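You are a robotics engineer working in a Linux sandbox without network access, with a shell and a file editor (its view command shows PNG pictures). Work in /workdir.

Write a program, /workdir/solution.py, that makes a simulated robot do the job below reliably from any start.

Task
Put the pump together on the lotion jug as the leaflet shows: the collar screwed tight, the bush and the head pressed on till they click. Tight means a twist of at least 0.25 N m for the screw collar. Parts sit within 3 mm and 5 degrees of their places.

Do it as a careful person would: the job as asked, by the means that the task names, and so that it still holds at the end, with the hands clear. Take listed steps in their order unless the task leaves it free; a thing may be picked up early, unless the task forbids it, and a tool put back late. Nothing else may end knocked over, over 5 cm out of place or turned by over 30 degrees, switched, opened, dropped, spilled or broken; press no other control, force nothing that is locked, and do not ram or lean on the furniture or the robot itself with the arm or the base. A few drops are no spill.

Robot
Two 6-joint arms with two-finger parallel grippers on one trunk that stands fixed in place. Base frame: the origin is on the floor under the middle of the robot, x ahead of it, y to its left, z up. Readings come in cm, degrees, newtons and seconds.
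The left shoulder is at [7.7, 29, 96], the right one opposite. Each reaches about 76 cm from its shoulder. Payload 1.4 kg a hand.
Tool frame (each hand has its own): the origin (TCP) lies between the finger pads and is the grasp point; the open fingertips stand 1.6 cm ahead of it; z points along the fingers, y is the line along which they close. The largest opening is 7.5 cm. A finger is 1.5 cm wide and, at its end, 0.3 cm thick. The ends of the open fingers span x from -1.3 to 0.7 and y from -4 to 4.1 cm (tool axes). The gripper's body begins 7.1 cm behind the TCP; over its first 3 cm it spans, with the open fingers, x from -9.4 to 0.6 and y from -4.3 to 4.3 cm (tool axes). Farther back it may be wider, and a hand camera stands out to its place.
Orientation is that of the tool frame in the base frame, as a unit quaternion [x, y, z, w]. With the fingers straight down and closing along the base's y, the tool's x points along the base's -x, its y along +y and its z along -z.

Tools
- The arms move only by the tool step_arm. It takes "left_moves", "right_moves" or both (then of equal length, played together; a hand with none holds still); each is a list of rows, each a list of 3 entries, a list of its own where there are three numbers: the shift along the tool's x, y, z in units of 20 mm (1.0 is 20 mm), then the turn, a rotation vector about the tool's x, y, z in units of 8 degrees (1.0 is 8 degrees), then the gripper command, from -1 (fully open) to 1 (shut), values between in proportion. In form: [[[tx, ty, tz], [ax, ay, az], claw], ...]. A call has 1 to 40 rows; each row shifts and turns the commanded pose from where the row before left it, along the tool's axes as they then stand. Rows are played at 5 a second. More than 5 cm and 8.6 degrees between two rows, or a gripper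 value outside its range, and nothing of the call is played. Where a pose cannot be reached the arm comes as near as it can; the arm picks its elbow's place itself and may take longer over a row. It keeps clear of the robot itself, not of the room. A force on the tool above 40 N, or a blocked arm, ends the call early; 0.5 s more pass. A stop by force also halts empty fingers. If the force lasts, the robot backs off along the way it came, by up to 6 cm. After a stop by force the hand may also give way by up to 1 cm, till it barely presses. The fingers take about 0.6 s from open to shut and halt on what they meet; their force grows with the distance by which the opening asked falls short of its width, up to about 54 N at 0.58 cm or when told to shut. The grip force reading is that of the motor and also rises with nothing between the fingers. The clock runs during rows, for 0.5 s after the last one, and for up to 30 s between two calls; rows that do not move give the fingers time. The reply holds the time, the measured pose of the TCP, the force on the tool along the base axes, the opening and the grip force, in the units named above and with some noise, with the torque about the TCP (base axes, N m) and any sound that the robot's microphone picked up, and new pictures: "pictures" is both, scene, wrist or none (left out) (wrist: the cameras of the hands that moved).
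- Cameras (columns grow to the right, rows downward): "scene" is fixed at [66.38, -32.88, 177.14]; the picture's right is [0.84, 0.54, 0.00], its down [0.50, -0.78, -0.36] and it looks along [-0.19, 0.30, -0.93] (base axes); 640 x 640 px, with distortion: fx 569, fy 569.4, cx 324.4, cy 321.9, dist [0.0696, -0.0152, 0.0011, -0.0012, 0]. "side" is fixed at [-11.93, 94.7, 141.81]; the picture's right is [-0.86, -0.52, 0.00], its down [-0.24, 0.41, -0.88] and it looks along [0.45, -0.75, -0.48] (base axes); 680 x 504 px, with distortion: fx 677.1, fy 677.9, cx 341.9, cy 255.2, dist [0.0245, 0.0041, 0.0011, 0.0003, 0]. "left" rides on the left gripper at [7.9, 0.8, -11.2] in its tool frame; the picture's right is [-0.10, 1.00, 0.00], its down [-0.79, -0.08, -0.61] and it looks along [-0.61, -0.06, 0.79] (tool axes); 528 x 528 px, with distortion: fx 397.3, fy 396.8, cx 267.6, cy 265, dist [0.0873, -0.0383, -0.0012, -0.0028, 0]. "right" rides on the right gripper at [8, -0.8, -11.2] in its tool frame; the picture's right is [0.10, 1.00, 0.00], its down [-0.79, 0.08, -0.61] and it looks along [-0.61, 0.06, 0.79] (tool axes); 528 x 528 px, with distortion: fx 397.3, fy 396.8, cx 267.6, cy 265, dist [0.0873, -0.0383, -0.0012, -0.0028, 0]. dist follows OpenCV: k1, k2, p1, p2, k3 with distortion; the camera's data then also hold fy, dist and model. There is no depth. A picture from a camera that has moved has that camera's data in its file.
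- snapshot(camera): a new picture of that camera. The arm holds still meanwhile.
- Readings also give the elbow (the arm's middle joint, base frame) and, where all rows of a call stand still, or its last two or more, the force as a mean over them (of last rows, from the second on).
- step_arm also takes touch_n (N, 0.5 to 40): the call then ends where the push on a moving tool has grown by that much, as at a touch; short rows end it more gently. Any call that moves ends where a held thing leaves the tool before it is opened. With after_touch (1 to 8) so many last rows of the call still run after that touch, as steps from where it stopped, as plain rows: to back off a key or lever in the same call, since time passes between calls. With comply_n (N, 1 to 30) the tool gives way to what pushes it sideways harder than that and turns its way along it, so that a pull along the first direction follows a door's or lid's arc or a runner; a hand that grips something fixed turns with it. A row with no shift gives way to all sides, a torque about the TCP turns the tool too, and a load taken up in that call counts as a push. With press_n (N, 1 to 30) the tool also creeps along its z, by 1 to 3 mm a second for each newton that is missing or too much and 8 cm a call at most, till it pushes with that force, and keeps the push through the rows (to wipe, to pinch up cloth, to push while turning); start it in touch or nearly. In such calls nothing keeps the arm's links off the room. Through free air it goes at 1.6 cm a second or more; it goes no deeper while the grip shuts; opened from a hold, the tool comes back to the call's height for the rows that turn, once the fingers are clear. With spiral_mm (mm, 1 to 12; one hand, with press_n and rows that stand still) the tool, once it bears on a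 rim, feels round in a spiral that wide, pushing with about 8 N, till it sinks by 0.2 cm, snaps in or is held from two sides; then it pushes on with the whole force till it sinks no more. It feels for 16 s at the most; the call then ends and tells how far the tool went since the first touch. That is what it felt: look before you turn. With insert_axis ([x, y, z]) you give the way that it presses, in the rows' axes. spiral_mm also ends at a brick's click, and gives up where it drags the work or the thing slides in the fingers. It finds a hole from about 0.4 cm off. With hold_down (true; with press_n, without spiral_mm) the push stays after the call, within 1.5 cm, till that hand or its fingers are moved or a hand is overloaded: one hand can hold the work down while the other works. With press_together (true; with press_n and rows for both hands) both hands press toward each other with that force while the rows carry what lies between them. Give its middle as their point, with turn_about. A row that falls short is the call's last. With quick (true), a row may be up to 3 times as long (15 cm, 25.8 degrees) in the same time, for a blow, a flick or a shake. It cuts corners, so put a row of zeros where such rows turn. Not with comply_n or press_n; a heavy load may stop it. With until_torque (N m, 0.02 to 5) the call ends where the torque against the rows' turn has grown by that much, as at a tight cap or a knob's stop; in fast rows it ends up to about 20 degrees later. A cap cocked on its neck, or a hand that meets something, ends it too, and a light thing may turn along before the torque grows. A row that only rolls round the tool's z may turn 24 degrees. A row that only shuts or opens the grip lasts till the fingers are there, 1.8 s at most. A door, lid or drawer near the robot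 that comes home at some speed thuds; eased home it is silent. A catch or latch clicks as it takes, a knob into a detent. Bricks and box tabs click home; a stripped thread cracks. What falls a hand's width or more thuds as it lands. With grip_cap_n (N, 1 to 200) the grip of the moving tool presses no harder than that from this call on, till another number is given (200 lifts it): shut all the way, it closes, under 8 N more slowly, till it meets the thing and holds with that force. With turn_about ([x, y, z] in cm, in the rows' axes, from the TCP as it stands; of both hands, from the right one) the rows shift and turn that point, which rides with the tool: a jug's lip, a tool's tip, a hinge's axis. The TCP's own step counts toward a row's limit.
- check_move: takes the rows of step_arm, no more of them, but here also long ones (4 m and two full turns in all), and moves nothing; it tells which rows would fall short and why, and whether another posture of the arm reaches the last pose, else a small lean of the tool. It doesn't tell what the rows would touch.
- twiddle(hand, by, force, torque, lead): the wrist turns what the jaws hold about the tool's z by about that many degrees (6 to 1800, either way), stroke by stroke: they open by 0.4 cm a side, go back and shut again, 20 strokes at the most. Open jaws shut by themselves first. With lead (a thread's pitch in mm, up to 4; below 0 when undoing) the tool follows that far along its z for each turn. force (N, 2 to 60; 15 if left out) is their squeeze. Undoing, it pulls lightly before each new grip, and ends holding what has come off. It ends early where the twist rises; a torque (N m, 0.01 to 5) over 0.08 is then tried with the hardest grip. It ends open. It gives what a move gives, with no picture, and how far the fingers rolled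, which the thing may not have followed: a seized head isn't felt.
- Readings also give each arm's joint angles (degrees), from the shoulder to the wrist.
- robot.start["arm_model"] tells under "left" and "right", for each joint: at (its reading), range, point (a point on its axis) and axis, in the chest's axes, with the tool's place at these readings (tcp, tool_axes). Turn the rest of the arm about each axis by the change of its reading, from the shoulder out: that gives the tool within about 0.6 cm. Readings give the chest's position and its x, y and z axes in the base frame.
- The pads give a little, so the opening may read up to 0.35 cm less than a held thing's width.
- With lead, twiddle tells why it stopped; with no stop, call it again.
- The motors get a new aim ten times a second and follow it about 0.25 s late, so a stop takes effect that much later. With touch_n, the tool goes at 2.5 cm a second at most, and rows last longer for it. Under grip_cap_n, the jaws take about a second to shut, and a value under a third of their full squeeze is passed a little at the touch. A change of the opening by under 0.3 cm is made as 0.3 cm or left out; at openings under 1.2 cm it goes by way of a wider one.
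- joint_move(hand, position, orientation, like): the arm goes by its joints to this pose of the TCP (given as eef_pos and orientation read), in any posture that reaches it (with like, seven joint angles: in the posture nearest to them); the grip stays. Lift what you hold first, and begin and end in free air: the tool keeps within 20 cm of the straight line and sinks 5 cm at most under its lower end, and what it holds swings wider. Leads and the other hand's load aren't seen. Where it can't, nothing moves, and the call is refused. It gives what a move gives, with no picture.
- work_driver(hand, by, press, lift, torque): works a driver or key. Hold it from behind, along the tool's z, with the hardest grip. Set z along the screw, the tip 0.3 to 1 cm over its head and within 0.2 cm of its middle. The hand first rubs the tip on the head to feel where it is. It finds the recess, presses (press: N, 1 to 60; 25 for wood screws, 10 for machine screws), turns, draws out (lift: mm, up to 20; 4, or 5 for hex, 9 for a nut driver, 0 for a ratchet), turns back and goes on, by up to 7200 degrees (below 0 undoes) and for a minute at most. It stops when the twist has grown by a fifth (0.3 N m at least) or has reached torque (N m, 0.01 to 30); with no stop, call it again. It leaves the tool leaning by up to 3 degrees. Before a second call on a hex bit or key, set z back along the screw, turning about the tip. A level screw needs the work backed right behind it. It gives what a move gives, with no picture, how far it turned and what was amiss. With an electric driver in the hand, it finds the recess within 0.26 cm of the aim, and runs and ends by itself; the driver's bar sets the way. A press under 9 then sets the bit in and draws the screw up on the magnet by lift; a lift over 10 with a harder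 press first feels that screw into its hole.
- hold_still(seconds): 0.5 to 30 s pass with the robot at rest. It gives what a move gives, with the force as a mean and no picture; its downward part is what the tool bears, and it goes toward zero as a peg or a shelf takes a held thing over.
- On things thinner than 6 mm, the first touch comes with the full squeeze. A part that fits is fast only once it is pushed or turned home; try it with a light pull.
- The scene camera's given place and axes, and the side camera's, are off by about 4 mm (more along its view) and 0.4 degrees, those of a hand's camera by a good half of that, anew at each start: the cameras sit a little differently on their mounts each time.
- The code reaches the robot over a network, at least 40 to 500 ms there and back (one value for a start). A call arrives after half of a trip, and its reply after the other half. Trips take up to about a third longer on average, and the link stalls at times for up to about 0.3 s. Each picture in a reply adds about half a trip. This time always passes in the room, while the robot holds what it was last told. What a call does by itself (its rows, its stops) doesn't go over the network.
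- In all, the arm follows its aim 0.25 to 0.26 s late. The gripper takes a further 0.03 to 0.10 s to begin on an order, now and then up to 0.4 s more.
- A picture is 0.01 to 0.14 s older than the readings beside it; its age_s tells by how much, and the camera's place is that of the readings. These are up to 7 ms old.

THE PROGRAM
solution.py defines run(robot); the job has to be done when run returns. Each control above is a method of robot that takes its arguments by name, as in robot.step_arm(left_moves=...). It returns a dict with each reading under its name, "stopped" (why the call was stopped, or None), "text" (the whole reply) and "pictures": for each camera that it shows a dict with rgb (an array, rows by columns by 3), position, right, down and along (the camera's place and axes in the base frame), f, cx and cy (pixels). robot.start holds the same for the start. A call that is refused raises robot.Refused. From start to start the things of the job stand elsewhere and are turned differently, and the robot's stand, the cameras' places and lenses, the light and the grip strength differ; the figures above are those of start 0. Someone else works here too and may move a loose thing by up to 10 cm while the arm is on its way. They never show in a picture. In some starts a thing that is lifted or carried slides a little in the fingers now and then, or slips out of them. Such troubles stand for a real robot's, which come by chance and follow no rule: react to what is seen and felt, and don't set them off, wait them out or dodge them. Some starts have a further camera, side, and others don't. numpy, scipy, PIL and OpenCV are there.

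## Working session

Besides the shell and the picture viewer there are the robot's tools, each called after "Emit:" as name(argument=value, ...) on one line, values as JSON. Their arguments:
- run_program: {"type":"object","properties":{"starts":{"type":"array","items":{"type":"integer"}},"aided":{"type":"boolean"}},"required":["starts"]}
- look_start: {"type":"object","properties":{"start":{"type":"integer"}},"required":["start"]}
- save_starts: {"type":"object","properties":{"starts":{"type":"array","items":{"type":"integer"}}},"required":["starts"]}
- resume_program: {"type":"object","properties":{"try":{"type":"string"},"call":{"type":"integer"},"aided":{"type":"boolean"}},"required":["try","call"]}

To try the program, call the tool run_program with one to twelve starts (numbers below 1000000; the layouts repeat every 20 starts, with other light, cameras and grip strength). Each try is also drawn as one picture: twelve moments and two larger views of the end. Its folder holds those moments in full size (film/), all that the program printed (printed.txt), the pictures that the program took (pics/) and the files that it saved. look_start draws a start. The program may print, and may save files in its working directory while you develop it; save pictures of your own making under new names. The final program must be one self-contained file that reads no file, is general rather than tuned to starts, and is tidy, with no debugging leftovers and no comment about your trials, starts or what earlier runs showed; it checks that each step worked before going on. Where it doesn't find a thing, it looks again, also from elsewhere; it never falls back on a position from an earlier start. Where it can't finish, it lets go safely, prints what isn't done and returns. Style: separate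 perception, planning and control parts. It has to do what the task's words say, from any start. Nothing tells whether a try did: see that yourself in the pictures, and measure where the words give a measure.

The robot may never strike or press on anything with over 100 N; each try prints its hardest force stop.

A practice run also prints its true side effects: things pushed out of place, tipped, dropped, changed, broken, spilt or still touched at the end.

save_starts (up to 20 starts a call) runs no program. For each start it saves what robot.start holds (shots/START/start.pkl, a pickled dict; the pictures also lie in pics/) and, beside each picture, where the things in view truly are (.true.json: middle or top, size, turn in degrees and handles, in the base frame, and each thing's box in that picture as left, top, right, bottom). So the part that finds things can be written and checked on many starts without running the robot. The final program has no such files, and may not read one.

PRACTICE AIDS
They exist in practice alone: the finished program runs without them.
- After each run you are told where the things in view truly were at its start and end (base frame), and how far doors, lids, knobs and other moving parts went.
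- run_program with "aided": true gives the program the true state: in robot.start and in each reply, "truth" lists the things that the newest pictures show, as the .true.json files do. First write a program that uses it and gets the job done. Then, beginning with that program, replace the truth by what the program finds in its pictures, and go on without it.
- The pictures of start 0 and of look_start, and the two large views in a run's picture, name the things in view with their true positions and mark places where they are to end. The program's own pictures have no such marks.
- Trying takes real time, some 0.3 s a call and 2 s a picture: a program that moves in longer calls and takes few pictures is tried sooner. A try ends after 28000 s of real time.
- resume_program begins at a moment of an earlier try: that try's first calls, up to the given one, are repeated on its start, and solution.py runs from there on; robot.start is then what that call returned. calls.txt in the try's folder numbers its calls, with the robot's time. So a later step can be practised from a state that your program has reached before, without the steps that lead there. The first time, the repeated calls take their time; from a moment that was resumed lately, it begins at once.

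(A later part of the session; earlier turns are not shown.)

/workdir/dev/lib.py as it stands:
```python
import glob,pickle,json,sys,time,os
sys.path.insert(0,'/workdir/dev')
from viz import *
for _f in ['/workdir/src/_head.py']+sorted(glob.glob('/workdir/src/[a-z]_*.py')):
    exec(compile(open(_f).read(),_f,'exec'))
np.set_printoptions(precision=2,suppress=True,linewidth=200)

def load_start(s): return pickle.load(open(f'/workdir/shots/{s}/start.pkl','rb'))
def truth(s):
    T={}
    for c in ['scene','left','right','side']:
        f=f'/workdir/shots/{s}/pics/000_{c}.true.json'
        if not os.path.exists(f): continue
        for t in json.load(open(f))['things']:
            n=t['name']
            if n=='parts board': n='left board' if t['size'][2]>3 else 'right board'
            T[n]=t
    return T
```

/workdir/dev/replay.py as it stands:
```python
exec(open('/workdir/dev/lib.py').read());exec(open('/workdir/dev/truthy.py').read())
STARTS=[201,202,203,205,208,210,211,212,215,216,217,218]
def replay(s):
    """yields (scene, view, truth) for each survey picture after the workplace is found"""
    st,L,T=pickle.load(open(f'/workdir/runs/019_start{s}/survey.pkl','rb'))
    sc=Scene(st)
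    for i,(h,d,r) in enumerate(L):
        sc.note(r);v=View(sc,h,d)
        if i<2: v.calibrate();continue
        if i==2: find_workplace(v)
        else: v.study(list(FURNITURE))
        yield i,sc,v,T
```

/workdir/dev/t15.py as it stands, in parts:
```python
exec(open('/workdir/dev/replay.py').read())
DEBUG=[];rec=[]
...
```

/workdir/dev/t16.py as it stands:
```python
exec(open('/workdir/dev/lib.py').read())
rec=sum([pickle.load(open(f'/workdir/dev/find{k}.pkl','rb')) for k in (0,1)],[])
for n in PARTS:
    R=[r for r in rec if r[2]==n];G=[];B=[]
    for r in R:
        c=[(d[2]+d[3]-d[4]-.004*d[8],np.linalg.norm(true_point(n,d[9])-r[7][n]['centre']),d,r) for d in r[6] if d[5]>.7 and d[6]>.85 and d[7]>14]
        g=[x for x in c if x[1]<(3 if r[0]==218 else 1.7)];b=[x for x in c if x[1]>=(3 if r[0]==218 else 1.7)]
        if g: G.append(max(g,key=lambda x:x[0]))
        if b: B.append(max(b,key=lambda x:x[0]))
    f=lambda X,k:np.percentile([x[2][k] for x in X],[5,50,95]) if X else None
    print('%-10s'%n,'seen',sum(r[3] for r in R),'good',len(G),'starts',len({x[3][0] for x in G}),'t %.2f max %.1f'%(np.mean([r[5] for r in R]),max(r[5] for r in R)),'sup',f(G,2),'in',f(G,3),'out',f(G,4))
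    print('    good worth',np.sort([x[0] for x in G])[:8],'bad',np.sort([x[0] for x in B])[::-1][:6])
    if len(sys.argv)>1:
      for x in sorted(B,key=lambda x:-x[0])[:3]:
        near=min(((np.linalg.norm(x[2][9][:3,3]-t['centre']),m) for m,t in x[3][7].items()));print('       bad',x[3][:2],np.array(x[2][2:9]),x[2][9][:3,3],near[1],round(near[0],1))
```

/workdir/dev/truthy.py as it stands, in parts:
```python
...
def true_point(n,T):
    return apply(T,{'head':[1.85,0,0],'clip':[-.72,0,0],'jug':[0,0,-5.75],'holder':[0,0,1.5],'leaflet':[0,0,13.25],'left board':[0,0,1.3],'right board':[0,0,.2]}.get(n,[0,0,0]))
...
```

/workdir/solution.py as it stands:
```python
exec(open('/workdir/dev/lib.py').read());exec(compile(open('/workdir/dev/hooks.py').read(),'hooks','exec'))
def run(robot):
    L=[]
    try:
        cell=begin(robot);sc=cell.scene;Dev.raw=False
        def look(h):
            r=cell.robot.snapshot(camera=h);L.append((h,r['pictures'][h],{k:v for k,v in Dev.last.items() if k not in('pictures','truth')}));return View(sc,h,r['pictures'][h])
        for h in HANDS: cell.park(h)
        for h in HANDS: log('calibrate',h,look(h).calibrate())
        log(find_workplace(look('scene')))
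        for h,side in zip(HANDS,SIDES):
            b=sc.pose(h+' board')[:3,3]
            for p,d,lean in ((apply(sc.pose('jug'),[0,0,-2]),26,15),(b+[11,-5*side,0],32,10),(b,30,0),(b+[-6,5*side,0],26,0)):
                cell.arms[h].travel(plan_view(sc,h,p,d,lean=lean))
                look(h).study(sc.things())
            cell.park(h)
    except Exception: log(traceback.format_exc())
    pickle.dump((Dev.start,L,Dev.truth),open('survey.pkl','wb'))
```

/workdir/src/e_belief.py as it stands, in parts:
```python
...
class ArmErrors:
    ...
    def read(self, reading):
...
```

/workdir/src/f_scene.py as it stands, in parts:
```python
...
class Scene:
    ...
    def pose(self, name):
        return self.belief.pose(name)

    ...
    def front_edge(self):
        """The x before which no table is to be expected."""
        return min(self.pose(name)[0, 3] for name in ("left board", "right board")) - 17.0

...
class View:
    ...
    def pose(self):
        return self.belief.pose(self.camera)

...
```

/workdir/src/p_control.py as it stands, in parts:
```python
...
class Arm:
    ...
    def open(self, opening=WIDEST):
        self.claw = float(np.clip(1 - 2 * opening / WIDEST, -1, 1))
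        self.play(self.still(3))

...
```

```bash
cd /workdir; sed -i "1s/.*/exec(open('\/workdir\/dev\/replay.py').read())/" dev/t16.py; python dev/t16.py 1
```

```text
gasket     seen 32 good 21 starts 12 t 0.07 max 0.2 sup [0.81 0.85 0.92] in [0.99 1.   1.  ] out [0. 0. 0.]
    good worth [1.76 1.77 1.78 1.78 1.79 1.79 1.79 1.8 ] bad []
barrel     seen 26 good 14 starts 9 t 0.45 max 1.1 sup [0.56 0.83 0.88] in [0.87 0.94 0.99] out [0.02 0.07 0.12]
    good worth [1.38 1.38 1.41 1.54 1.64 1.64 1.69 1.7 ] bad [1.23 1.05 1.04 1.04 0.98 0.92]
       bad (205, 5) [  0.45   0.93   0.13   0.86   1.   320.     6.21] [62.42 42.65 76.17] barrel 5.4
       bad (210, 4) [  0.42   0.85   0.17   1.     1.   320.    13.55] [51.3  15.7  76.47] barrel 5.3
       bad (202, 4) [  0.38   0.84   0.14   0.9    0.93 320.     8.56] [52.29 33.64 76.53] barrel 4.3
steel ball seen 35 good 26 starts 12 t 0.11 max 0.3 sup [0.44 0.64 0.76] in [0.4  0.64 0.78] out [0.01 0.07 0.3 ]
    good worth [0.84 0.88 0.97 0.97 0.98 1.01 1.06 1.09] bad [1.21 1.2  1.18 1.16 1.14 1.11]
       bad (210, 4) [ 0.59  0.89  0.26  1.    1.   42.    0.17] [42.55 20.68 75.44] steel ball 4.4
       bad (208, 8) [ 0.62  0.88  0.29  1.    1.   38.    0.31] [ 67.89 -37.45  74.65] head 2.2
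       bad (205, 4) [ 0.52  0.98  0.32  1.    1.   42.    0.5 ] [52.45 45.08 75.48] barrel 4.9
spring     seen 31 good 21 starts 11 t 0.38 max 0.8 sup [0.47 0.62 0.71] in [0.36 0.8  0.97] out [0.03 0.12 0.25]
    good worth [0.83 0.88 0.96 1.   1.15 1.15 1.15 1.18] bad [1.15 1.1  1.08 1.05 1.04 1.01]
       bad (211, 6) [  0.52   0.81   0.17   0.91   1.   320.     2.85] [43.38 32.21 76.67] piston 1.7
       bad (208, 6) [  0.48   0.97   0.32   0.85   1.   320.     5.18] [51.07 27.23 76.09] left board 1.0
       bad (205, 5) [  0.58   0.86   0.34   0.97   1.   320.     5.3 ] [39.68 33.85 77.12] piston 1.2
piston     seen 22 good 18 starts 10 t 0.43 max 0.8 sup [0.66 0.75 0.83] in [0.76 0.85 0.94] out [0.02 0.12 0.2 ]
    good worth [1.18 1.32 1.33 1.39 1.4  1.42 1.46 1.47] bad [1.27 1.21 1.21 1.13 1.13 1.06]
       bad (208, 5) [  0.45   0.94   0.11   0.96   1.   212.     2.39] [49.02 28.1  78.37] spring 1.5
       bad (212, 5) [  0.52   0.81   0.11   0.89   1.   184.     1.57] [62.42 28.2  76.36] piston 2.2
       bad (201, 5) [  0.53   0.83   0.15   1.     1.   225.     2.33] [52.83  6.14 76.28] piston 3.2
bush       seen 21 good 16 starts 9 t 0.16 max 0.8 sup [0.64 0.82 0.88] in [0.89 0.98 1.  ] out [0.   0.01 0.07]
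    good worth [1.37 1.5  1.66 1.69 1.7  1.72 1.72 1.73] bad []
collar     seen 26 good 15 starts 8 t 0.44 max 0.8 sup [0.71 0.78 0.82] in [0.81 0.9  0.97] out [0.07 0.25 0.52]
    good worth [1.15 1.2  1.29 1.31 1.35 1.36 1.4  1.41] bad [1.29 1.13 0.94 0.93 0.9  0.87]
       bad (203, 7) [  0.6    0.86   0.17   0.96   0.95 203.     2.73] [ 49.94 -11.6   76.69] bush 7.4
       bad (218, 7) [  0.57   0.93   0.34   0.95   1.   235.     7.87] [ 57.51 -20.22  76.19] holder 8.8
       bad (210, 4) [  0.48   0.71   0.2    1.     1.   313.     8.47] [45.42  9.59 77.85] piston 1.2
blue ball  seen 29 good 20 starts 11 t 0.04 max 0.1 sup [0.65 0.85 0.95] in [1. 1. 1.] out [0. 0. 0.]
    good worth [1.59 1.65 1.66 1.71 1.74 1.75 1.76 1.83] bad [1.86 1.85 1.81]
       bad (203, 9) [ 0.87  1.    0.    1.    1.   29.    0.1 ] [ 51.73 -36.06  75.33] blue ball 2.1
       bad (203, 10) [ 0.85  1.    0.    1.    1.   31.    0.06] [ 51.96 -36.31  75.33] blue ball 2.0
       bad (203, 8) [ 0.82  1.    0.    1.    1.   34.    0.21] [ 51.36 -35.29  75.24] blue ball 2.5
clip       seen 32 good 22 starts 11 t 0.15 max 0.7 sup [0.71 0.86 0.91] in [0.9  0.95 0.99] out [0.   0.   0.01]
    good worth [1.56 1.66 1.66 1.7  1.71 1.72 1.74 1.76] bad [1.7  1.21]
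       bad (203, 10) [  0.82   0.9    0.     1.     1.   288.     6.39] [ 36.97 -39.01  76.5 ] clip 2.5
       bad (211, 9) [  0.49   0.96   0.22   1.     1.   121.     2.95] [ 67.37 -35.28  75.18] clip 1.2
head       seen 37 good 20 starts 10 t 1.55 max 3.3 sup [0.72 0.83 0.89] in [0.77 0.87 0.91] out [0.01 0.12 0.25]
    good worth [1.41 1.43 1.44 1.46 1.46 1.48 1.5  1.54] bad [1.56 1.51 1.37 1.36 1.33 1.31]
       bad (203, 10) [  0.83   0.94   0.2    0.87   1.   212.     0.88] [ 49.35 -42.23  75.99] head 1.2
       bad (216, 8) [  0.77   0.8    0.07   0.7    1.   143.     0.89] [ 58.31 -36.4   75.35] head 2.7
       bad (205, 8) [  0.61   0.77   0.01   0.97   1.   207.     1.2 ] [ 57.63 -22.65  75.33] head 2.0
```

```bash
cd /workdir; for s in 203 218; do cut -c1-150 runs/019_start$s/log.txt | tail -8; done; cat > dev/t17.py <<'E'
exec(open('/workdir/dev/replay.py').read())
for s in STARTS:
    o=[]
    for i,sc,v,T in replay(s):
        if i in(2,10): o.append(' '.join(str((true_point(n,sc.pose(n))-T[n]['centre']).round(1)) for n in ('jug','left board','right board') if n in T))
    print(s,' | '.join(o))
E
OMP_NUM_THREADS=1 python dev/t17.py
```

```text
[7]   look left holder 0.83/3/154, right board 0.68/9/313, leaflet 0.80/5/135, jug 0.71/6/320
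[9]   look left holder 0.74/0/73, left board 0.86/5/320, leaflet 0.89/7/60
[11]   look left holder 0.61/0/84, left board! 0.28/1/320
[13]   look left left board 0.65/6/320
[16]   look right holder 0.52/27/170, left board! 0.09/0/320, leaflet! 0.27/4/100, jug! 0.12/5/320
[18]   look right holder 0.62/17/34, right board! 0.09/1/271, leaflet 0.48/24/167
[20]   look right right board! 0.12/1/320, leaflet? 0.34/7/75
[22]   look right right board! 0.09/1/320
[7]   look left holder 0.91/1/94, right board 0.76/1/296, leaflet 0.66/6/139, jug 0.68/5/320
[9]   look left holder 0.88/2/127, left board 0.85/9/320, leaflet 0.63/9/165, jug 0.80/1/62
[11]   look left holder 0.75/0/124, left board 0.73/5/320, leaflet 0.71/2/123, jug 0.63/1/66
[13]   look left holder 0.87/2/56, left board 0.63/5/320
[16]   look right holder 0.67/4/148, left board! 0.24/15/320, right board! 0.17/3/99, leaflet 0.71/22/134, jug! 0.13/2/320
[18]   look right holder! 0.28/4/43, right board! 0.42/5/273, leaflet 0.71/20/146
[20]   look right right board! 0.25/5/320, leaflet? 0.91/1/22
[22]   look right right board 0.45/18/320
201 [ 0.  -0.2 -0.1] [-0.1 -0.6  0. ] [0.2 0.1 0. ] | [-0.2  0.1 -0. ] [-0.1 -0.  -0. ] [-0.1  0.2  0. ]
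202 [ 0.6  0.3 -0.1] [ 0.3  0.3 -0. ] [0.9 0.3 0. ] | [ 0.4 -0.1 -0.1] [ 0.3 -0.   0. ] [ 0.4 -0.1 -0. ]
203 [ 0.3  0.1 -0.1] [ 0.4 -0.2  0. ] [0.5 0.5 0. ] | [-0.  -0.  -0.1] [-0.1 -0.1 -0. ] [0.2 0.2 0. ]
205 [-0.3  0.2 -0.1] [-0.2 -0.   0. ] [-0.5  0.2  0. ] | [ 0.3 -0.2 -0.1] [ 0.4 -0.2  0. ] [ 0.2 -0.2 -0. ]
208 [ 1.2 -0.  -0.1] [ 1.5 -0.2  0. ] [1.2 0.2 0. ] | [ 0.3 -0.2 -0. ] [ 0.5 -0.2  0. ] [ 0.2  0.  -0. ]
210 [-0.4 -0.7 -0.1] [-0.6 -0.7  0. ] [-0.4 -0.7  0. ] | [-0.4 -0.1 -0.1] [-0.4 -0.1 -0. ] [-0.5 -0.1  0. ]
211 [ 0.3  0.5 -0.1] [0.2 0.6 0. ] [0.4 0.7 0. ] | [ 0.4 -0.1 -0. ] [ 0.3  0.  -0. ] [ 0.4 -0.1  0. ]
212 [-0.9  0.2 -0.1] [-0.9 -0.   0. ] [-1.   0.4  0. ] | [-0.5 -0.  -0.1] [-0.5 -0.  -0. ] [-0.6 -0.   0. ]
215 [ 0.1  0.7 -0.1] [0.  0.5 0. ] [0.1 1.1 0. ] | [-0.8  0.1 -0.1] [-0.8 -0.1  0. ] [-0.8  0.5  0. ]
216 [-0.1 -0.  -0. ] [-0.1  0.5  0. ] [-0.1 -0.7  0. ] | [-0.1 -0.3 -0.1] [-0.1  0.2  0. ] [-0.1 -0.9  0. ]
217 [ 0.7 -0.6 -0.1] [ 0.7 -0.8  0. ] [ 0.7 -0.9 -0. ] | [ 0.2 -0.  -0. ] [ 0.2 -0.1  0. ] [ 0.3 -0.1 -0. ]
218 [ 0.3  0.4 -0.1] [0.4 0.3 0. ] [0.4 0.7 0. ] | [ 0.7  1.3 -0. ] [ 0.4  1.2 -0. ] [ 1.   1.6 -0. ]
```

```bash
cd /workdir
for r in 014 015 016 017; do echo "--- $r"; cat runs/${r}_start6/solution.py | tail -n +2; done
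```

```text
--- 014
def run(robot):
    try:
        cell=restore(robot,'/workdir/runs/013_start6/ck/239.pkl');Dev.raw=False;sc=cell.scene
        sc.belief.put('gasket',frame([0,0,.15]),doubts('gasket',(.1,.1,.02),.3),'jug')
        fit_part(cell,'bush');truth_report(cell,fitted(sc));checkpoint(cell,'bush laid')
        arm=cell.arms['right'];R=arm.tool[:3,:3]
        arm.open(2.15)
        def goal(h):
            top=apply(sc.pose('bush'),[0,0,.9])
            return frame(top+[0,0,h],R)@frame([-.6,0,-1.46])
        def look():
            for h in HANDS: cell.look(h).study(fitted(sc))
        arm.glide(goal(4.5));look();arm.glide(goal(3.8),.2);look();arm.glide(goal(.4),.2);look();log(gap(arm.tool,goal(.4)))
        checkpoint(cell,'over bush')
        for f in (6,12,18,24,30):
            r=arm.play(arm.still(10),press_n=f,insert_axis=(-arm.tool[2,:3]).tolist());log(f,r['stopped'],r['right_mean force'],r['right_eef_pos'],[k for k in r if not k.startswith(('left','right'))])
            sc.belief.loosen('bush',doubts('bush',(.05,.05,.3),1));look();truth_report(cell,['bush','piston'])
        arm.glide(goal(5));look();truth_report(cell,fitted(sc));checkpoint(cell,'bush')
    except Exception: log(traceback.format_exc())
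--- 015
def run(robot):
    try:
        cell=restore(robot,'/workdir/runs/014_start6/ck/314.pkl');Dev.raw=False;sc=cell.scene
        sc.belief.put('gasket',frame([0,0,.15]),doubts('gasket',(.1,.1,.02),.3),'jug')
        fit_part(cell,'collar');truth_report(cell,['collar']);checkpoint(cell,'collar held')
        arm=cell.arms['right']
        def rep(tag,r):
            cell.look('left').study(fitted(sc)+['collar']);t=Dev.truth['collar']
            log(tag,r['stopped'],r.get('heard'),'F',np.array(r['right_mean force']),'M',r['right_ft_torque'],'z',r['right_eef_pos'][2],'open',arm.opening,'TRUE',t['centre'],t['yaw'],t['tilt'],'jug',Dev.truth['jug']['yaw'])
        rep('press',arm.play(arm.still(10),press_n=4,insert_axis=(-arm.tool[2,:3]).tolist()))
        checkpoint(cell,'collar down')
        def turn(a,drop=0,**o):
            c=frame(sc.pose('collar')[:3,3]);n=int(abs(a)/4)+1
            return arm.trace([lifted(c@spin(a*DEG*(k+1)/n)@inv(c)@arm.tool,-drop*(k+1)/n) for k in range(n)],**o)
        for k in range(16):
            rep('turn',r:=turn(-70 if k else -35,.06,until_torque=.3))
            arm.open(7.0);sc.belief.attach('collar','jug');sc.belief.loosen('collar',doubts('collar',.1,1));rep('open',Dev.last)
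            if r['stopped']: break
            turn(70);arm.shut(54);sc.belief.attach('collar','right');sc.belief.loosen('collar',doubts('collar',.1,1))
            if k%2: checkpoint(cell,'stroke')
    except Exception: log(traceback.format_exc())
--- 016
def run(robot):
    try:
        cell=restore(robot,'/workdir/runs/015_start6/ck/385.pkl');Dev.raw=False;sc=cell.scene
        arm=cell.arms['right']
        def rep(tag,r):
            cell.look('left').study(fitted(sc));t=Dev.truth['collar']
            log(tag,r['stopped'],r.get('heard'),'F',np.array(r['right_force']),'M',r['right_ft_torque'],'z',r['right_eef_pos'][2],'open',arm.opening,'TRUE',t['centre'],t['yaw'],t['tilt'],'jug',Dev.truth['jug']['yaw'],'bel',sc.pose('collar')[:3,3])
        def turn(a,drop=0,**o):
            c=frame(sc.pose('collar')[:3,3]);n=int(abs(a)/3)+1
            return arm.trace([lifted(c@spin(a*DEG*(k+1)/n)@inv(c)@arm.tool,-drop*(k+1)/n) for k in range(n)],**o)
        arm.open(7);sc.belief.attach('collar','jug');sc.belief.loosen('collar',doubts('collar',.2,1))
        T=.3
        for k in range(12):
            for h in HANDS: cell.look(h).study(fitted(sc))
            goal=frame(sc.pose('collar')[:3,3]+[0,0,.3])@pointing(65*DEG,15*DEG)@frame([0,0,-.6])
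            c=frame(sc.pose('collar')[:3,3]);turn(wrap(heading(goal[:3,1])-heading(arm.tool[:3,1]))/DEG);arm.glide(goal,.2);cell.look('right').study(fitted(sc));arm.glide(goal,.2)
            arm.shut(54)
            r=turn(-70,.08,until_torque=T);rep('turn %.2f'%T,r)
            if r['stopped']:
                rep('hold',arm.play(arm.still(4)));T+=.25
            arm.open(7.0);sc.belief.loosen('collar',doubts('collar',.1,1));sc.belief.loosen('jug',spread((.05,.05,0),(0,0,1)));rep('open',Dev.last)
            checkpoint(cell,'stroke')
            if T>1.7: break
    except Exception: log(traceback.format_exc())
--- 017
def run(robot):
    try:
        cell=restore(robot,'/workdir/runs/016_start6/ck/528.pkl');Dev.raw=False;sc=cell.scene
        arm=cell.arms['right']
        def look():
            for h in HANDS: cell.look(h).study(fitted(sc))
        arm.shut(54)
        for k in range(5):
            c=frame(sc.pose('collar')[:3,3]);r=arm.trace([c@spin(-1.5*DEG)@inv(c)@arm.tool]);log('twist',r['right_ft_torque'],r['right_mean force'],(arm.aim-arm.model.q)/DEG)
        arm.open(7);arm.aim=arm.model.q
        arm.glide(lifted(arm.tool,8));sc.belief.forget('gasket')
        for n in ['blue ball','clip','head']:
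            fit_part(cell,n);truth_report(cell,[n,'piston']);checkpoint(cell,n)
        R=arm.tool[:3,:3];arm.shut(10)
        def goal(h): return frame(apply(sc.pose('head'),[0,0,1.45+h]),R)@frame([-.6,0,-1.46])
        arm.glide(lifted(arm.tool,2));arm.glide(goal(1.5));look();arm.glide(goal(.3),.2);look();log(gap(arm.tool,goal(.3)))
        checkpoint(cell,'over head')
        for f in (4,10,16,22,27):
            r=arm.play(arm.still(10),press_n=f,insert_axis=(-arm.tool[2,:3]).tolist());log(f,r['stopped'],r['right_mean force'],r['right_eef_pos'])
            cell.look('left').study(fitted(sc));truth_report(cell,['head','piston','clip'])
            if r.get('heard'): break
        arm.glide(lifted(arm.tool,4));look();truth_report(cell,fitted(sc));checkpoint(cell,'done')
    except Exception: log(traceback.format_exc())
```

```bash
cd /workdir; grep -vE "look|move" runs/016_start6/log.txt | tail -22 | cut -c1-220; grep -vE "look|move " runs/017_start6/log.txt | tail -42 | cut -c1-200
```

```text
[476] open None None F [ 1.1 -0.4  0.4] M [-0.03, -0.01, 0.01] z 87.25 open 6.95 TRUE [42.5, -3.0, 86.3] 59.00 0 jug -93.00 bel [42.4  -2.99 86.33]
[476] CHECKPOINT stroke 476 real 240 cpu 12
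[484] STOPPED stopped in row 4 (right hand): the torque grew by the amount asked; the commanded pose is now the measured one
[485] turn 0.55 stopped in row 4 (right hand): the torque grew by the amount asked; the commanded pose is now the measured one None F [-0.4  0.1 -0.3] M [0.15, 0.15, -0.13] z 87.22 open 5.26 TRUE [42.5, -3.0, 86.3] 57.00
[487] hold None None F [ 0.  -0.4 -0.4] M [-0.06, -0.1, -0.16] z 87.21 open 5.26 TRUE [42.5, -3.0, 86.3] 57.00 0 jug -93.00 bel [42.4  -2.97 86.33]
[489] open None None F [-0.9 -0.6  0. ] M [-0.04, 0.01, 0.0] z 87.20 open 6.97 TRUE [42.5, -3.0, 86.3] 57.00 0 jug -93.00 bel [42.39 -2.96 86.3 ]
[489] CHECKPOINT stroke 489 real 255 cpu 13
[497] STOPPED stopped in row 4 (right hand): the torque grew by the amount asked; the commanded pose is now the measured one
[498] turn 0.80 stopped in row 4 (right hand): the torque grew by the amount asked; the commanded pose is now the measured one None F [ 0.6 -1.1  0.4] M [0.17, 0.19, -0.03] z 87.23 open 5.24 TRUE [42.5, -3.0, 86.3] 55.00
[500] hold None None F [-0.7 -0.5 -0.5] M [0.04, 0.12, 0.03] z 87.23 open 5.24 TRUE [42.5, -3.0, 86.3] 55.00 0 jug -93.00 bel [42.42 -2.96 86.33]
[502] open None None F [-1.4 -1.6  0.4] M [0.02, 0.01, -0.04] z 87.18 open 7.05 TRUE [42.5, -3.0, 86.3] 56.00 0 jug -93.00 bel [42.4  -2.95 86.3 ]
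[502] CHECKPOINT stroke 502 real 269 cpu 14
[510] STOPPED stopped in row 4 (right hand): the torque grew by the amount asked; the commanded pose is now the measured one
[511] turn 1.05 stopped in row 4 (right hand): the torque grew by the amount asked; the commanded pose is now the measured one None F [ 0.9 -0.5  0.4] M [0.16, 0.13, 0.05] z 87.08 open 5.22 TRUE [42.5, -3.0, 86.3] 54.00 
[513] hold None None F [1.5 0.3 0.3] M [0.05, 0.05, 0.06] z 87.08 open 5.22 TRUE [42.5, -3.0, 86.3] 54.00 0 jug -93.00 bel [42.42 -2.95 86.33]
[515] open None None F [-2.7 -1.6 -1.8] M [-0.02, 0.02, 0.0] z 87.07 open 7.03 TRUE [42.5, -3.0, 86.3] 54.00 0 jug -93.00 bel [42.4  -2.95 86.3 ]
[515] CHECKPOINT stroke 515 real 282 cpu 15
[523] STOPPED stopped in row 4 (right hand): the torque grew by the amount asked; the commanded pose is now the measured one
[524] turn 1.30 stopped in row 4 (right hand): the torque grew by the amount asked; the commanded pose is now the measured one None F [-0.1 -1.9  0.8] M [0.18, 0.29, 0.09] z 87.29 open 5.24 TRUE [42.5, -3.0, 86.3] 53.00 
[526] hold None None F [-1.6 -1.4  1. ] M [0.1, 0.25, 0.04] z 87.28 open 5.24 TRUE [42.5, -3.0, 86.3] 53.00 0 jug -93.00 bel [42.44 -2.95 86.33]
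[528] open None None F [ 0.4 -0.3 -0.5] M [-0.01, 0.0, 0.02] z 87.28 open 7.05 TRUE [42.5, -3.0, 86.3] 53.00 0 jug -93.00 bel [42.43 -2.94 86.29]
[528] CHECKPOINT stroke 528 real 295 cpu 17
[609] grasp error [ 0.29 -0.05  0.33 -0.05 -0.6  -0.04]
[610] opening 3.69
[621] miss [-0.19  0.05] tilt 0.11 doubt [0.03 0.02 0.02 0.38 0.31 0.24]
[625] miss [-0.02  0.09] tilt 0.22 doubt [0.02 0.02 0.02 0.38 0.31 0.23]
[629] miss [-0.06  0.03] tilt 0.33 doubt [0.02 0.02 0.02 0.38 0.31 0.22]
[633] miss [-0.06 -0.12] tilt 0.15 doubt [0.02 0.02 0.02 0.38 0.31 0.22]
[637] miss [ 0.11 -0.08] tilt 0.17 doubt [0.03 0.02 0.02 0.38 0.31 0.21]
[640] down None [ 0.04 -0.03] 0.84
[646] left head at [-0.02  0.08  6.79] tilt 0.78
[646]    TRUTH head [40.7, -2.8, 93.3] tilt 0 yaw -93.00 @ 646 belief-true [-0.07 -0.02  0.07]
[646]    TRUTH piston [42.5, -2.9, 89.1] tilt 0 yaw -132.00 @ 646 belief-true [ 0.04 -0.03 -0.  ]
[646] CHECKPOINT head 646 real 304 cpu 17
[654] [-0.08  0.1   0.19  0.   -0.   -0.  ]
[654] CHECKPOINT over head 654 real 310 cpu 18
[655] 4 None [3.2, 2.66, 4.55] [42.76, -2.96, 96.41]
[656]    TRUTH head [40.7, -2.8, 93.3] tilt 2 yaw -93.00 @ 656 belief-true [-0.06 -0.04  0.05]
[656]    TRUTH piston [42.6, -2.9, 89.1] tilt 0 yaw -132.00 @ 656 belief-true [-0.07 -0.04 -0.  ]
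[656]    TRUTH clip [43.3, -2.9, 90.2] tilt 0 yaw -92.00 @ 656 belief-true [-0.03 -0.02 -0.03]
[657] 10 None [1.83, 1.38, 9.61] [42.83, -2.9, 96.16]
[658]    TRUTH head [40.8, -2.7, 93.2] tilt 4 yaw -93.00 @ 658 belief-true [-0.09 -0.02  0.07]
[658]    TRUTH piston [42.6, -2.9, 89.1] tilt 0 yaw -133.00 @ 658 belief-true [-0.07 -0.04 -0.01]
[658]    TRUTH clip [43.3, -2.9, 90.2] tilt 0 yaw -92.00 @ 658 belief-true [-0.03 -0.02 -0.03]
[659] 16 None [-1.0, -0.74, 15.04] [42.83, -2.92, 95.87]
[660]    TRUTH head [40.8, -2.8, 93.1] tilt 4 yaw -93.00 @ 660 belief-true [-0.09  0.07  0.12]
[660]    TRUTH piston [42.6, -2.9, 89.1] tilt 0 yaw -133.00 @ 660 belief-true [-0.07 -0.04 -0.01]
[660]    TRUTH clip [43.3, -2.9, 90.2] tilt 0 yaw -92.00 @ 660 belief-true [-0.03 -0.02 -0.03]
[661] SOUND snap
[661] 22 None [-2.87, -1.9, 20.07] [42.8, -2.9, 95.4]
[662]    TRUTH head [40.9, -2.8, 92.8] tilt 4 yaw -93.00 @ 662 belief-true [-0.21  0.12  0.03]
[662]    TRUTH piston [42.6, -2.9, 89.1] tilt 1 yaw -133.00 @ 662 belief-true [-0.07 -0.04 -0.01]
[662]    TRUTH clip [43.3, -2.9, 90.2] tilt 0 yaw -92.00 @ 662 belief-true [-0.03 -0.02 -0.03]
[665]    TRUTH jug [42.5, -3.0, 80.9] tilt 0 yaw -93.00 @ 665 belief-true [-0.02 -0.01 -0.05]
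[665]    TRUTH barrel [42.5, -3.0, 82.1] tilt 0 yaw 69.00 @ 665 belief-true [-0.32 -0.21 -0.14]
[665]    TRUTH steel ball [42.6, -2.9, 81.2] tilt 146 yaw 73.00 @ 314 belief-true [-0.15 -0.14  0.  ]
[665]    TRUTH spring [42.6, -2.9, 83.4] tilt 0 yaw -117.00 @ 314 belief-true [-0.17 -0.11  0.  ]
[665]    TRUTH piston [42.5, -2.9, 89.1] tilt 0 yaw -133.00 @ 665 belief-true [ 0.03 -0.04 -0.01]
[665]    TRUTH bush [42.5, -3.0, 88.3] tilt 0 yaw 90.00 @ 665 belief-true [-0.01  0.02  0.  ]
[665]    TRUTH collar [42.5, -3.0, 86.3] tilt 0 yaw 54.00 @ 665 belief-true [-0.01 -0.    0.02]
[665]    TRUTH blue ball [42.6, -2.9, 91.8] tilt 14 yaw -102.00 @ 665 belief-true [-0.1  -0.11  0.57]
[665]    TRUTH clip [43.2, -3.0, 90.2] tilt 0 yaw -91.00 @ 665 belief-true [0.   0.03 0.01]
[665]    TRUTH head [40.7, -2.8, 92.7] tilt 2 yaw -93.00 @ 665 belief-true [ 0.08 -0.05  0.03]
[665] CHECKPOINT done 665 real 337 cpu 20
```

```bash
cd /workdir; grep -E "twist" runs/017_start6/log.txt | cut -c1-200; grep -E "turn 0|hold" runs/016_start6/log.txt | sed -e 's/stopped in row/ROW/; s/(right hand): the torque.*measured one//' | cut -c1-170; grep -E "turn|press" runs/015_start6/log.txt | sed -e 's/stopped in row/ROW/; s/(right hand): the torque.*measured one//' | cut -c1-170|head -12; grep -E "^\[(483|484|485|486)\]" runs/016_start6/replies.txt | cut -c1-700
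```

```text
[530] twist [-0.26, 0.46, 0.22] [4.82, 2.36, 2.61] [-0.01 -0.05  0.03 -0.34  0.6   1.79]
[531] twist [-0.22, 0.49, 0.32] [4.79, 2.44, 2.16] [ 0.07 -0.27  0.34 -0.67  0.78  2.05]
[532] twist [-0.06, 0.16, 0.24] [2.12, 0.91, -1.87] [ 0.08 -0.22  0.22 -0.53  0.65  2.02]
[533] twist [-0.1, 0.65, 0.36] [6.19, 2.68, 2.81] [ 0.13  0.03 -0.26 -0.17  0.9   2.17]
[534] twist [-0.12, 0.55, 0.4] [6.04, 2.43, 2.23] [ 0.1  -0.24  0.34 -0.67  0.66  2.  ]
[395] turn 0.30 None None F [-3.6 -3.7 -0.5] M [0.3, 0.07, 0.09] z 87.40 open 5.26 TRUE [42.5, -2.9, 86.9] 160.00 1 jug -92.00 bel [42.61 -3.06 86.9 ]
[406] turn 0.30 None None F [-2.6 -1.7 -0.6] M [-0.13, 0.21, 0.08] z 87.87 open 5.28 TRUE [42.5, -3.0, 86.8] 90.00 0 jug -93.00 bel [42.53 -3.09 86.85]
[417] turn 0.30 None None F [-4.6 -4.5 -0.2] M [0.14, -0.03, 0.09] z 87.62 open 5.28 TRUE [42.5, -3.0, 86.7] 21.00 0 jug -93.00 bel [42.52 -3.06 86.77]
[428] turn 0.30 None None F [-2.2 -1.5 -0.7] M [-0.02, -0.07, 0.06] z 87.64 open 5.30 TRUE [42.5, -3.0, 86.6] -48.00 0 jug -93.00 bel [42.49 -3.07 86.7 ]
[439] turn 0.30 None None F [-4.7 -2.5  0. ] M [0.01, -0.06, 0.1] z 87.63 open 5.28 TRUE [42.5, -3.0, 86.5] -118.00 0 jug -93.00 bel [42.47 -3.04 86.61]
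[450] turn 0.30 None None F [0.5 0.  0.3] M [-0.27, 0.23, 0.04] z 87.37 open 5.28 TRUE [42.5, -3.0, 86.5] 173.00 0 jug -93.00 bel [42.45 -3.02 86.52]
[461] turn 0.30 None None F [-2.4 -2.5 -0.3] M [-0.16, 0.13, 0.05] z 87.24 open 5.28 TRUE [42.5, -3.0, 86.4] 103.00 0 jug -93.00 bel [42.44 -3.01 86.45]
[472] turn 0.30 ROW 17  None F [-2.  -0.5  0.6] M [0.33, -0.21, -0.18] z 87.24 open 5.26 TRUE [42.5, -3.0, 86.4] 59.00 0 jug -93.00 bel [42.43 -3.   86.37]
[474] hold None None F [-0.8 -0.3  0.3] M [0.37, -0.02, -0.12] z 87.24 open 5.26 TRUE [42.5, -2.9, 86.4] 59.00 0 jug -93.00 bel [42.43 -2.99 86.37]
[485] turn 0.55 ROW 4  None F [-0.4  0.1 -0.3] M [0.15, 0.15, -0.13] z 87.22 open 5.26 TRUE [42.5, -3.0, 86.3] 57.00 0 jug -93.00 bel [42.41 -2.97 86.34]
[487] hold None None F [ 0.  -0.4 -0.4] M [-0.06, -0.1, -0.16] z 87.21 open 5.26 TRUE [42.5, -3.0, 86.3] 57.00 0 jug -93.00 bel [42.4  -2.97 86.33]
[498] turn 0.80 ROW 4  None F [ 0.6 -1.1  0.4] M [0.17, 0.19, -0.03] z 87.23 open 5.24 TRUE [42.5, -3.0, 86.3] 55.00 0 jug -93.00 bel [42.42 -2.96 86.33]
[500] hold None None F [-0.7 -0.5 -0.5] M [0.04, 0.12, 0.03] z 87.23 open 5.24 TRUE [42.5, -3.0, 86.3] 55.00 0 jug -93.00 bel [42.42 -2.96 86.33]
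[513] hold None None F [1.5 0.3 0.3] M [0.05, 0.05, 0.06] z 87.08 open 5.22 TRUE [42.5, -3.0, 86.3] 54.00 0 jug -93.00 bel [42.42 -2.95 86.33]
[526] hold None None F [-1.6 -1.4  1. ] M [0.1, 0.25, 0.04] z 87.28 open 5.24 TRUE [42.5, -3.0, 86.3] 53.00 0 jug -93.00 bel [42.44 -2.95 86.33]
[349] press None None F [ 0.1  -0.06  5.37] M [-0.03, 0.02, 0.03] z 87.65 open 5.28 TRUE [42.5, -3.1, 87.3] -111.00 0 jug -90.00
[351] turn None None F [-4.04 -3.71  5.33] M [0.29, 0.02, 0.12] z 87.55 open 5.28 TRUE [42.5, -3.1, 87.3] -146.00 0 jug -90.00
[357] turn None None F [-3.05 -2.41  6.66] M [0.46, -0.35, 0.07] z 87.39 open 5.22 TRUE [42.6, -3.0, 87.3] 145.00 0 jug -91.00
[363] turn None None F [-1.45 -0.49  6.1 ] M [0.13, -0.27, 0.06] z 87.12 open 5.21 TRUE [42.5, -2.9, 87.2] 75.00 0 jug -92.00
[369] turn None None F [-4.05 -2.84  3.79] M [0.06, -0.04, 0.08] z 86.77 open 5.21 TRUE [42.6, -3.0, 87.1] 6.00 0 jug -91.00
[375] turn None None F [-3.17 -1.92  3.15] M [-0.1, 0.16, 0.08] z 86.50 open 5.22 TRUE [42.6, -3.0, 87.0] -62.00 0 jug -91.00
[381] turn None None F [-3.39 -4.97  4.99] M [0.36, 0.12, 0.08] z 86.29 open 5.22 TRUE [42.6, -3.0, 86.9] -131.00 0 jug -91.00
[387] turn None None F [-3.51 -4.37  5.28] M [0.35, 0.1, 0.09] z 86.28 open 5.26 TRUE [42.6, -3.0, 86.8] 159.00 0 jug -91.00
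    rep('turn',r:=turn(-70 if k else -35,.06,until_torque=.3))
[483] step_arm {'right_moves': 6, 'pictures': 'none', 'grip_cap_n': 54} time: 880.9 | left_eef_pos: [33.69, 4.9, 98.34] | left_orientation: [0.335, 0.872, -0.143, 0.327] | left_force: [0.5, -0.2, -0.7] | left_mean force: [0.1, 0.11, 0.16] | left_ft_torque: [0.02, -0.02, -0.02] | left_grip_width: 2.77 | left_grasp_force: 0.1 | left_joint angles: [41.2, -5.2, 0.0, 116.0, 27.4, 87.7, -0.1] | left_elbow: [5.7, 30.21, 122.3] | right_eef_pos: [42.58, -3.1, 87.21] | right_orientation: [-0.547, 0.825, 0.084, 0.117] | right_force: [-2.0, -1.0, 0.4] | right_mean force: [-1.08, -0.76, -0.18] | right_ft_torque: [-0.06, -0.02, 0.1] | right_grip_width: 5.26 | right_grasp_force: 54.9 | right_joint angles: 
[484] step_arm {'right_moves': 26, 'pictures': 'none', 'until_torque': 0.55} time: 882.5 | left_eef_pos: [33.69, 4.9, 98.34] | left_orientation: [0.335, 0.872, -0.143, 0.327] | left_force: [-0.5, 0.3, 0.1] | left_ft_torque: [0.02, 0.02, -0.03] | left_grip_width: 2.77 | left_grasp_force: 0.1 | left_joint angles: [41.2, -5.2, 0.0, 116.0, 27.4, 87.7, -0.1] | left_elbow: [5.7, 30.21, 122.3] | right_eef_pos: [42.51, -3.02, 87.22] | right_orientation: [-0.528, 0.837, 0.081, 0.12] | right_force: [-0.4, 0.1, -0.3] | right_ft_torque: [0.15, 0.15, -0.13] | right_grip_width: 5.26 | right_grasp_force: 55.3 | right_joint angles: [36.0, 38.5, 0.0, 76.9, 50.2, 81.7, -27.5] | right_elbow: [20.92, -19.19, 11
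[486] step_arm {'right_moves': 4, 'pictures': 'none'} time: 884.8 | left_eef_pos: [33.69, 4.9, 98.34] | left_orientation: [0.335, 0.872, -0.143, 0.327] | left_force: [0.1, -0.8, 0.4] | left_mean force: [-0.03, 0.03, 0.08] | left_ft_torque: [-0.01, -0.03, 0.02] | left_grip_width: 2.77 | left_grasp_force: 0.0 | left_joint angles: [41.2, -5.2, 0.0, 116.0, 27.4, 87.7, -0.1] | left_elbow: [5.7, 30.21, 122.3] | right_eef_pos: [42.51, -3.02, 87.21] | right_orientation: [-0.529, 0.836, 0.081, 0.12] | right_force: [0.0, -0.4, -0.4] | right_mean force: [-0.61, -0.1, -0.16] | right_ft_torque: [-0.06, -0.1, -0.16] | right_grip_width: 5.26 | right_grasp_force: 55.0 | right_joint angles: [36.0, 38.5, 0.0,
```

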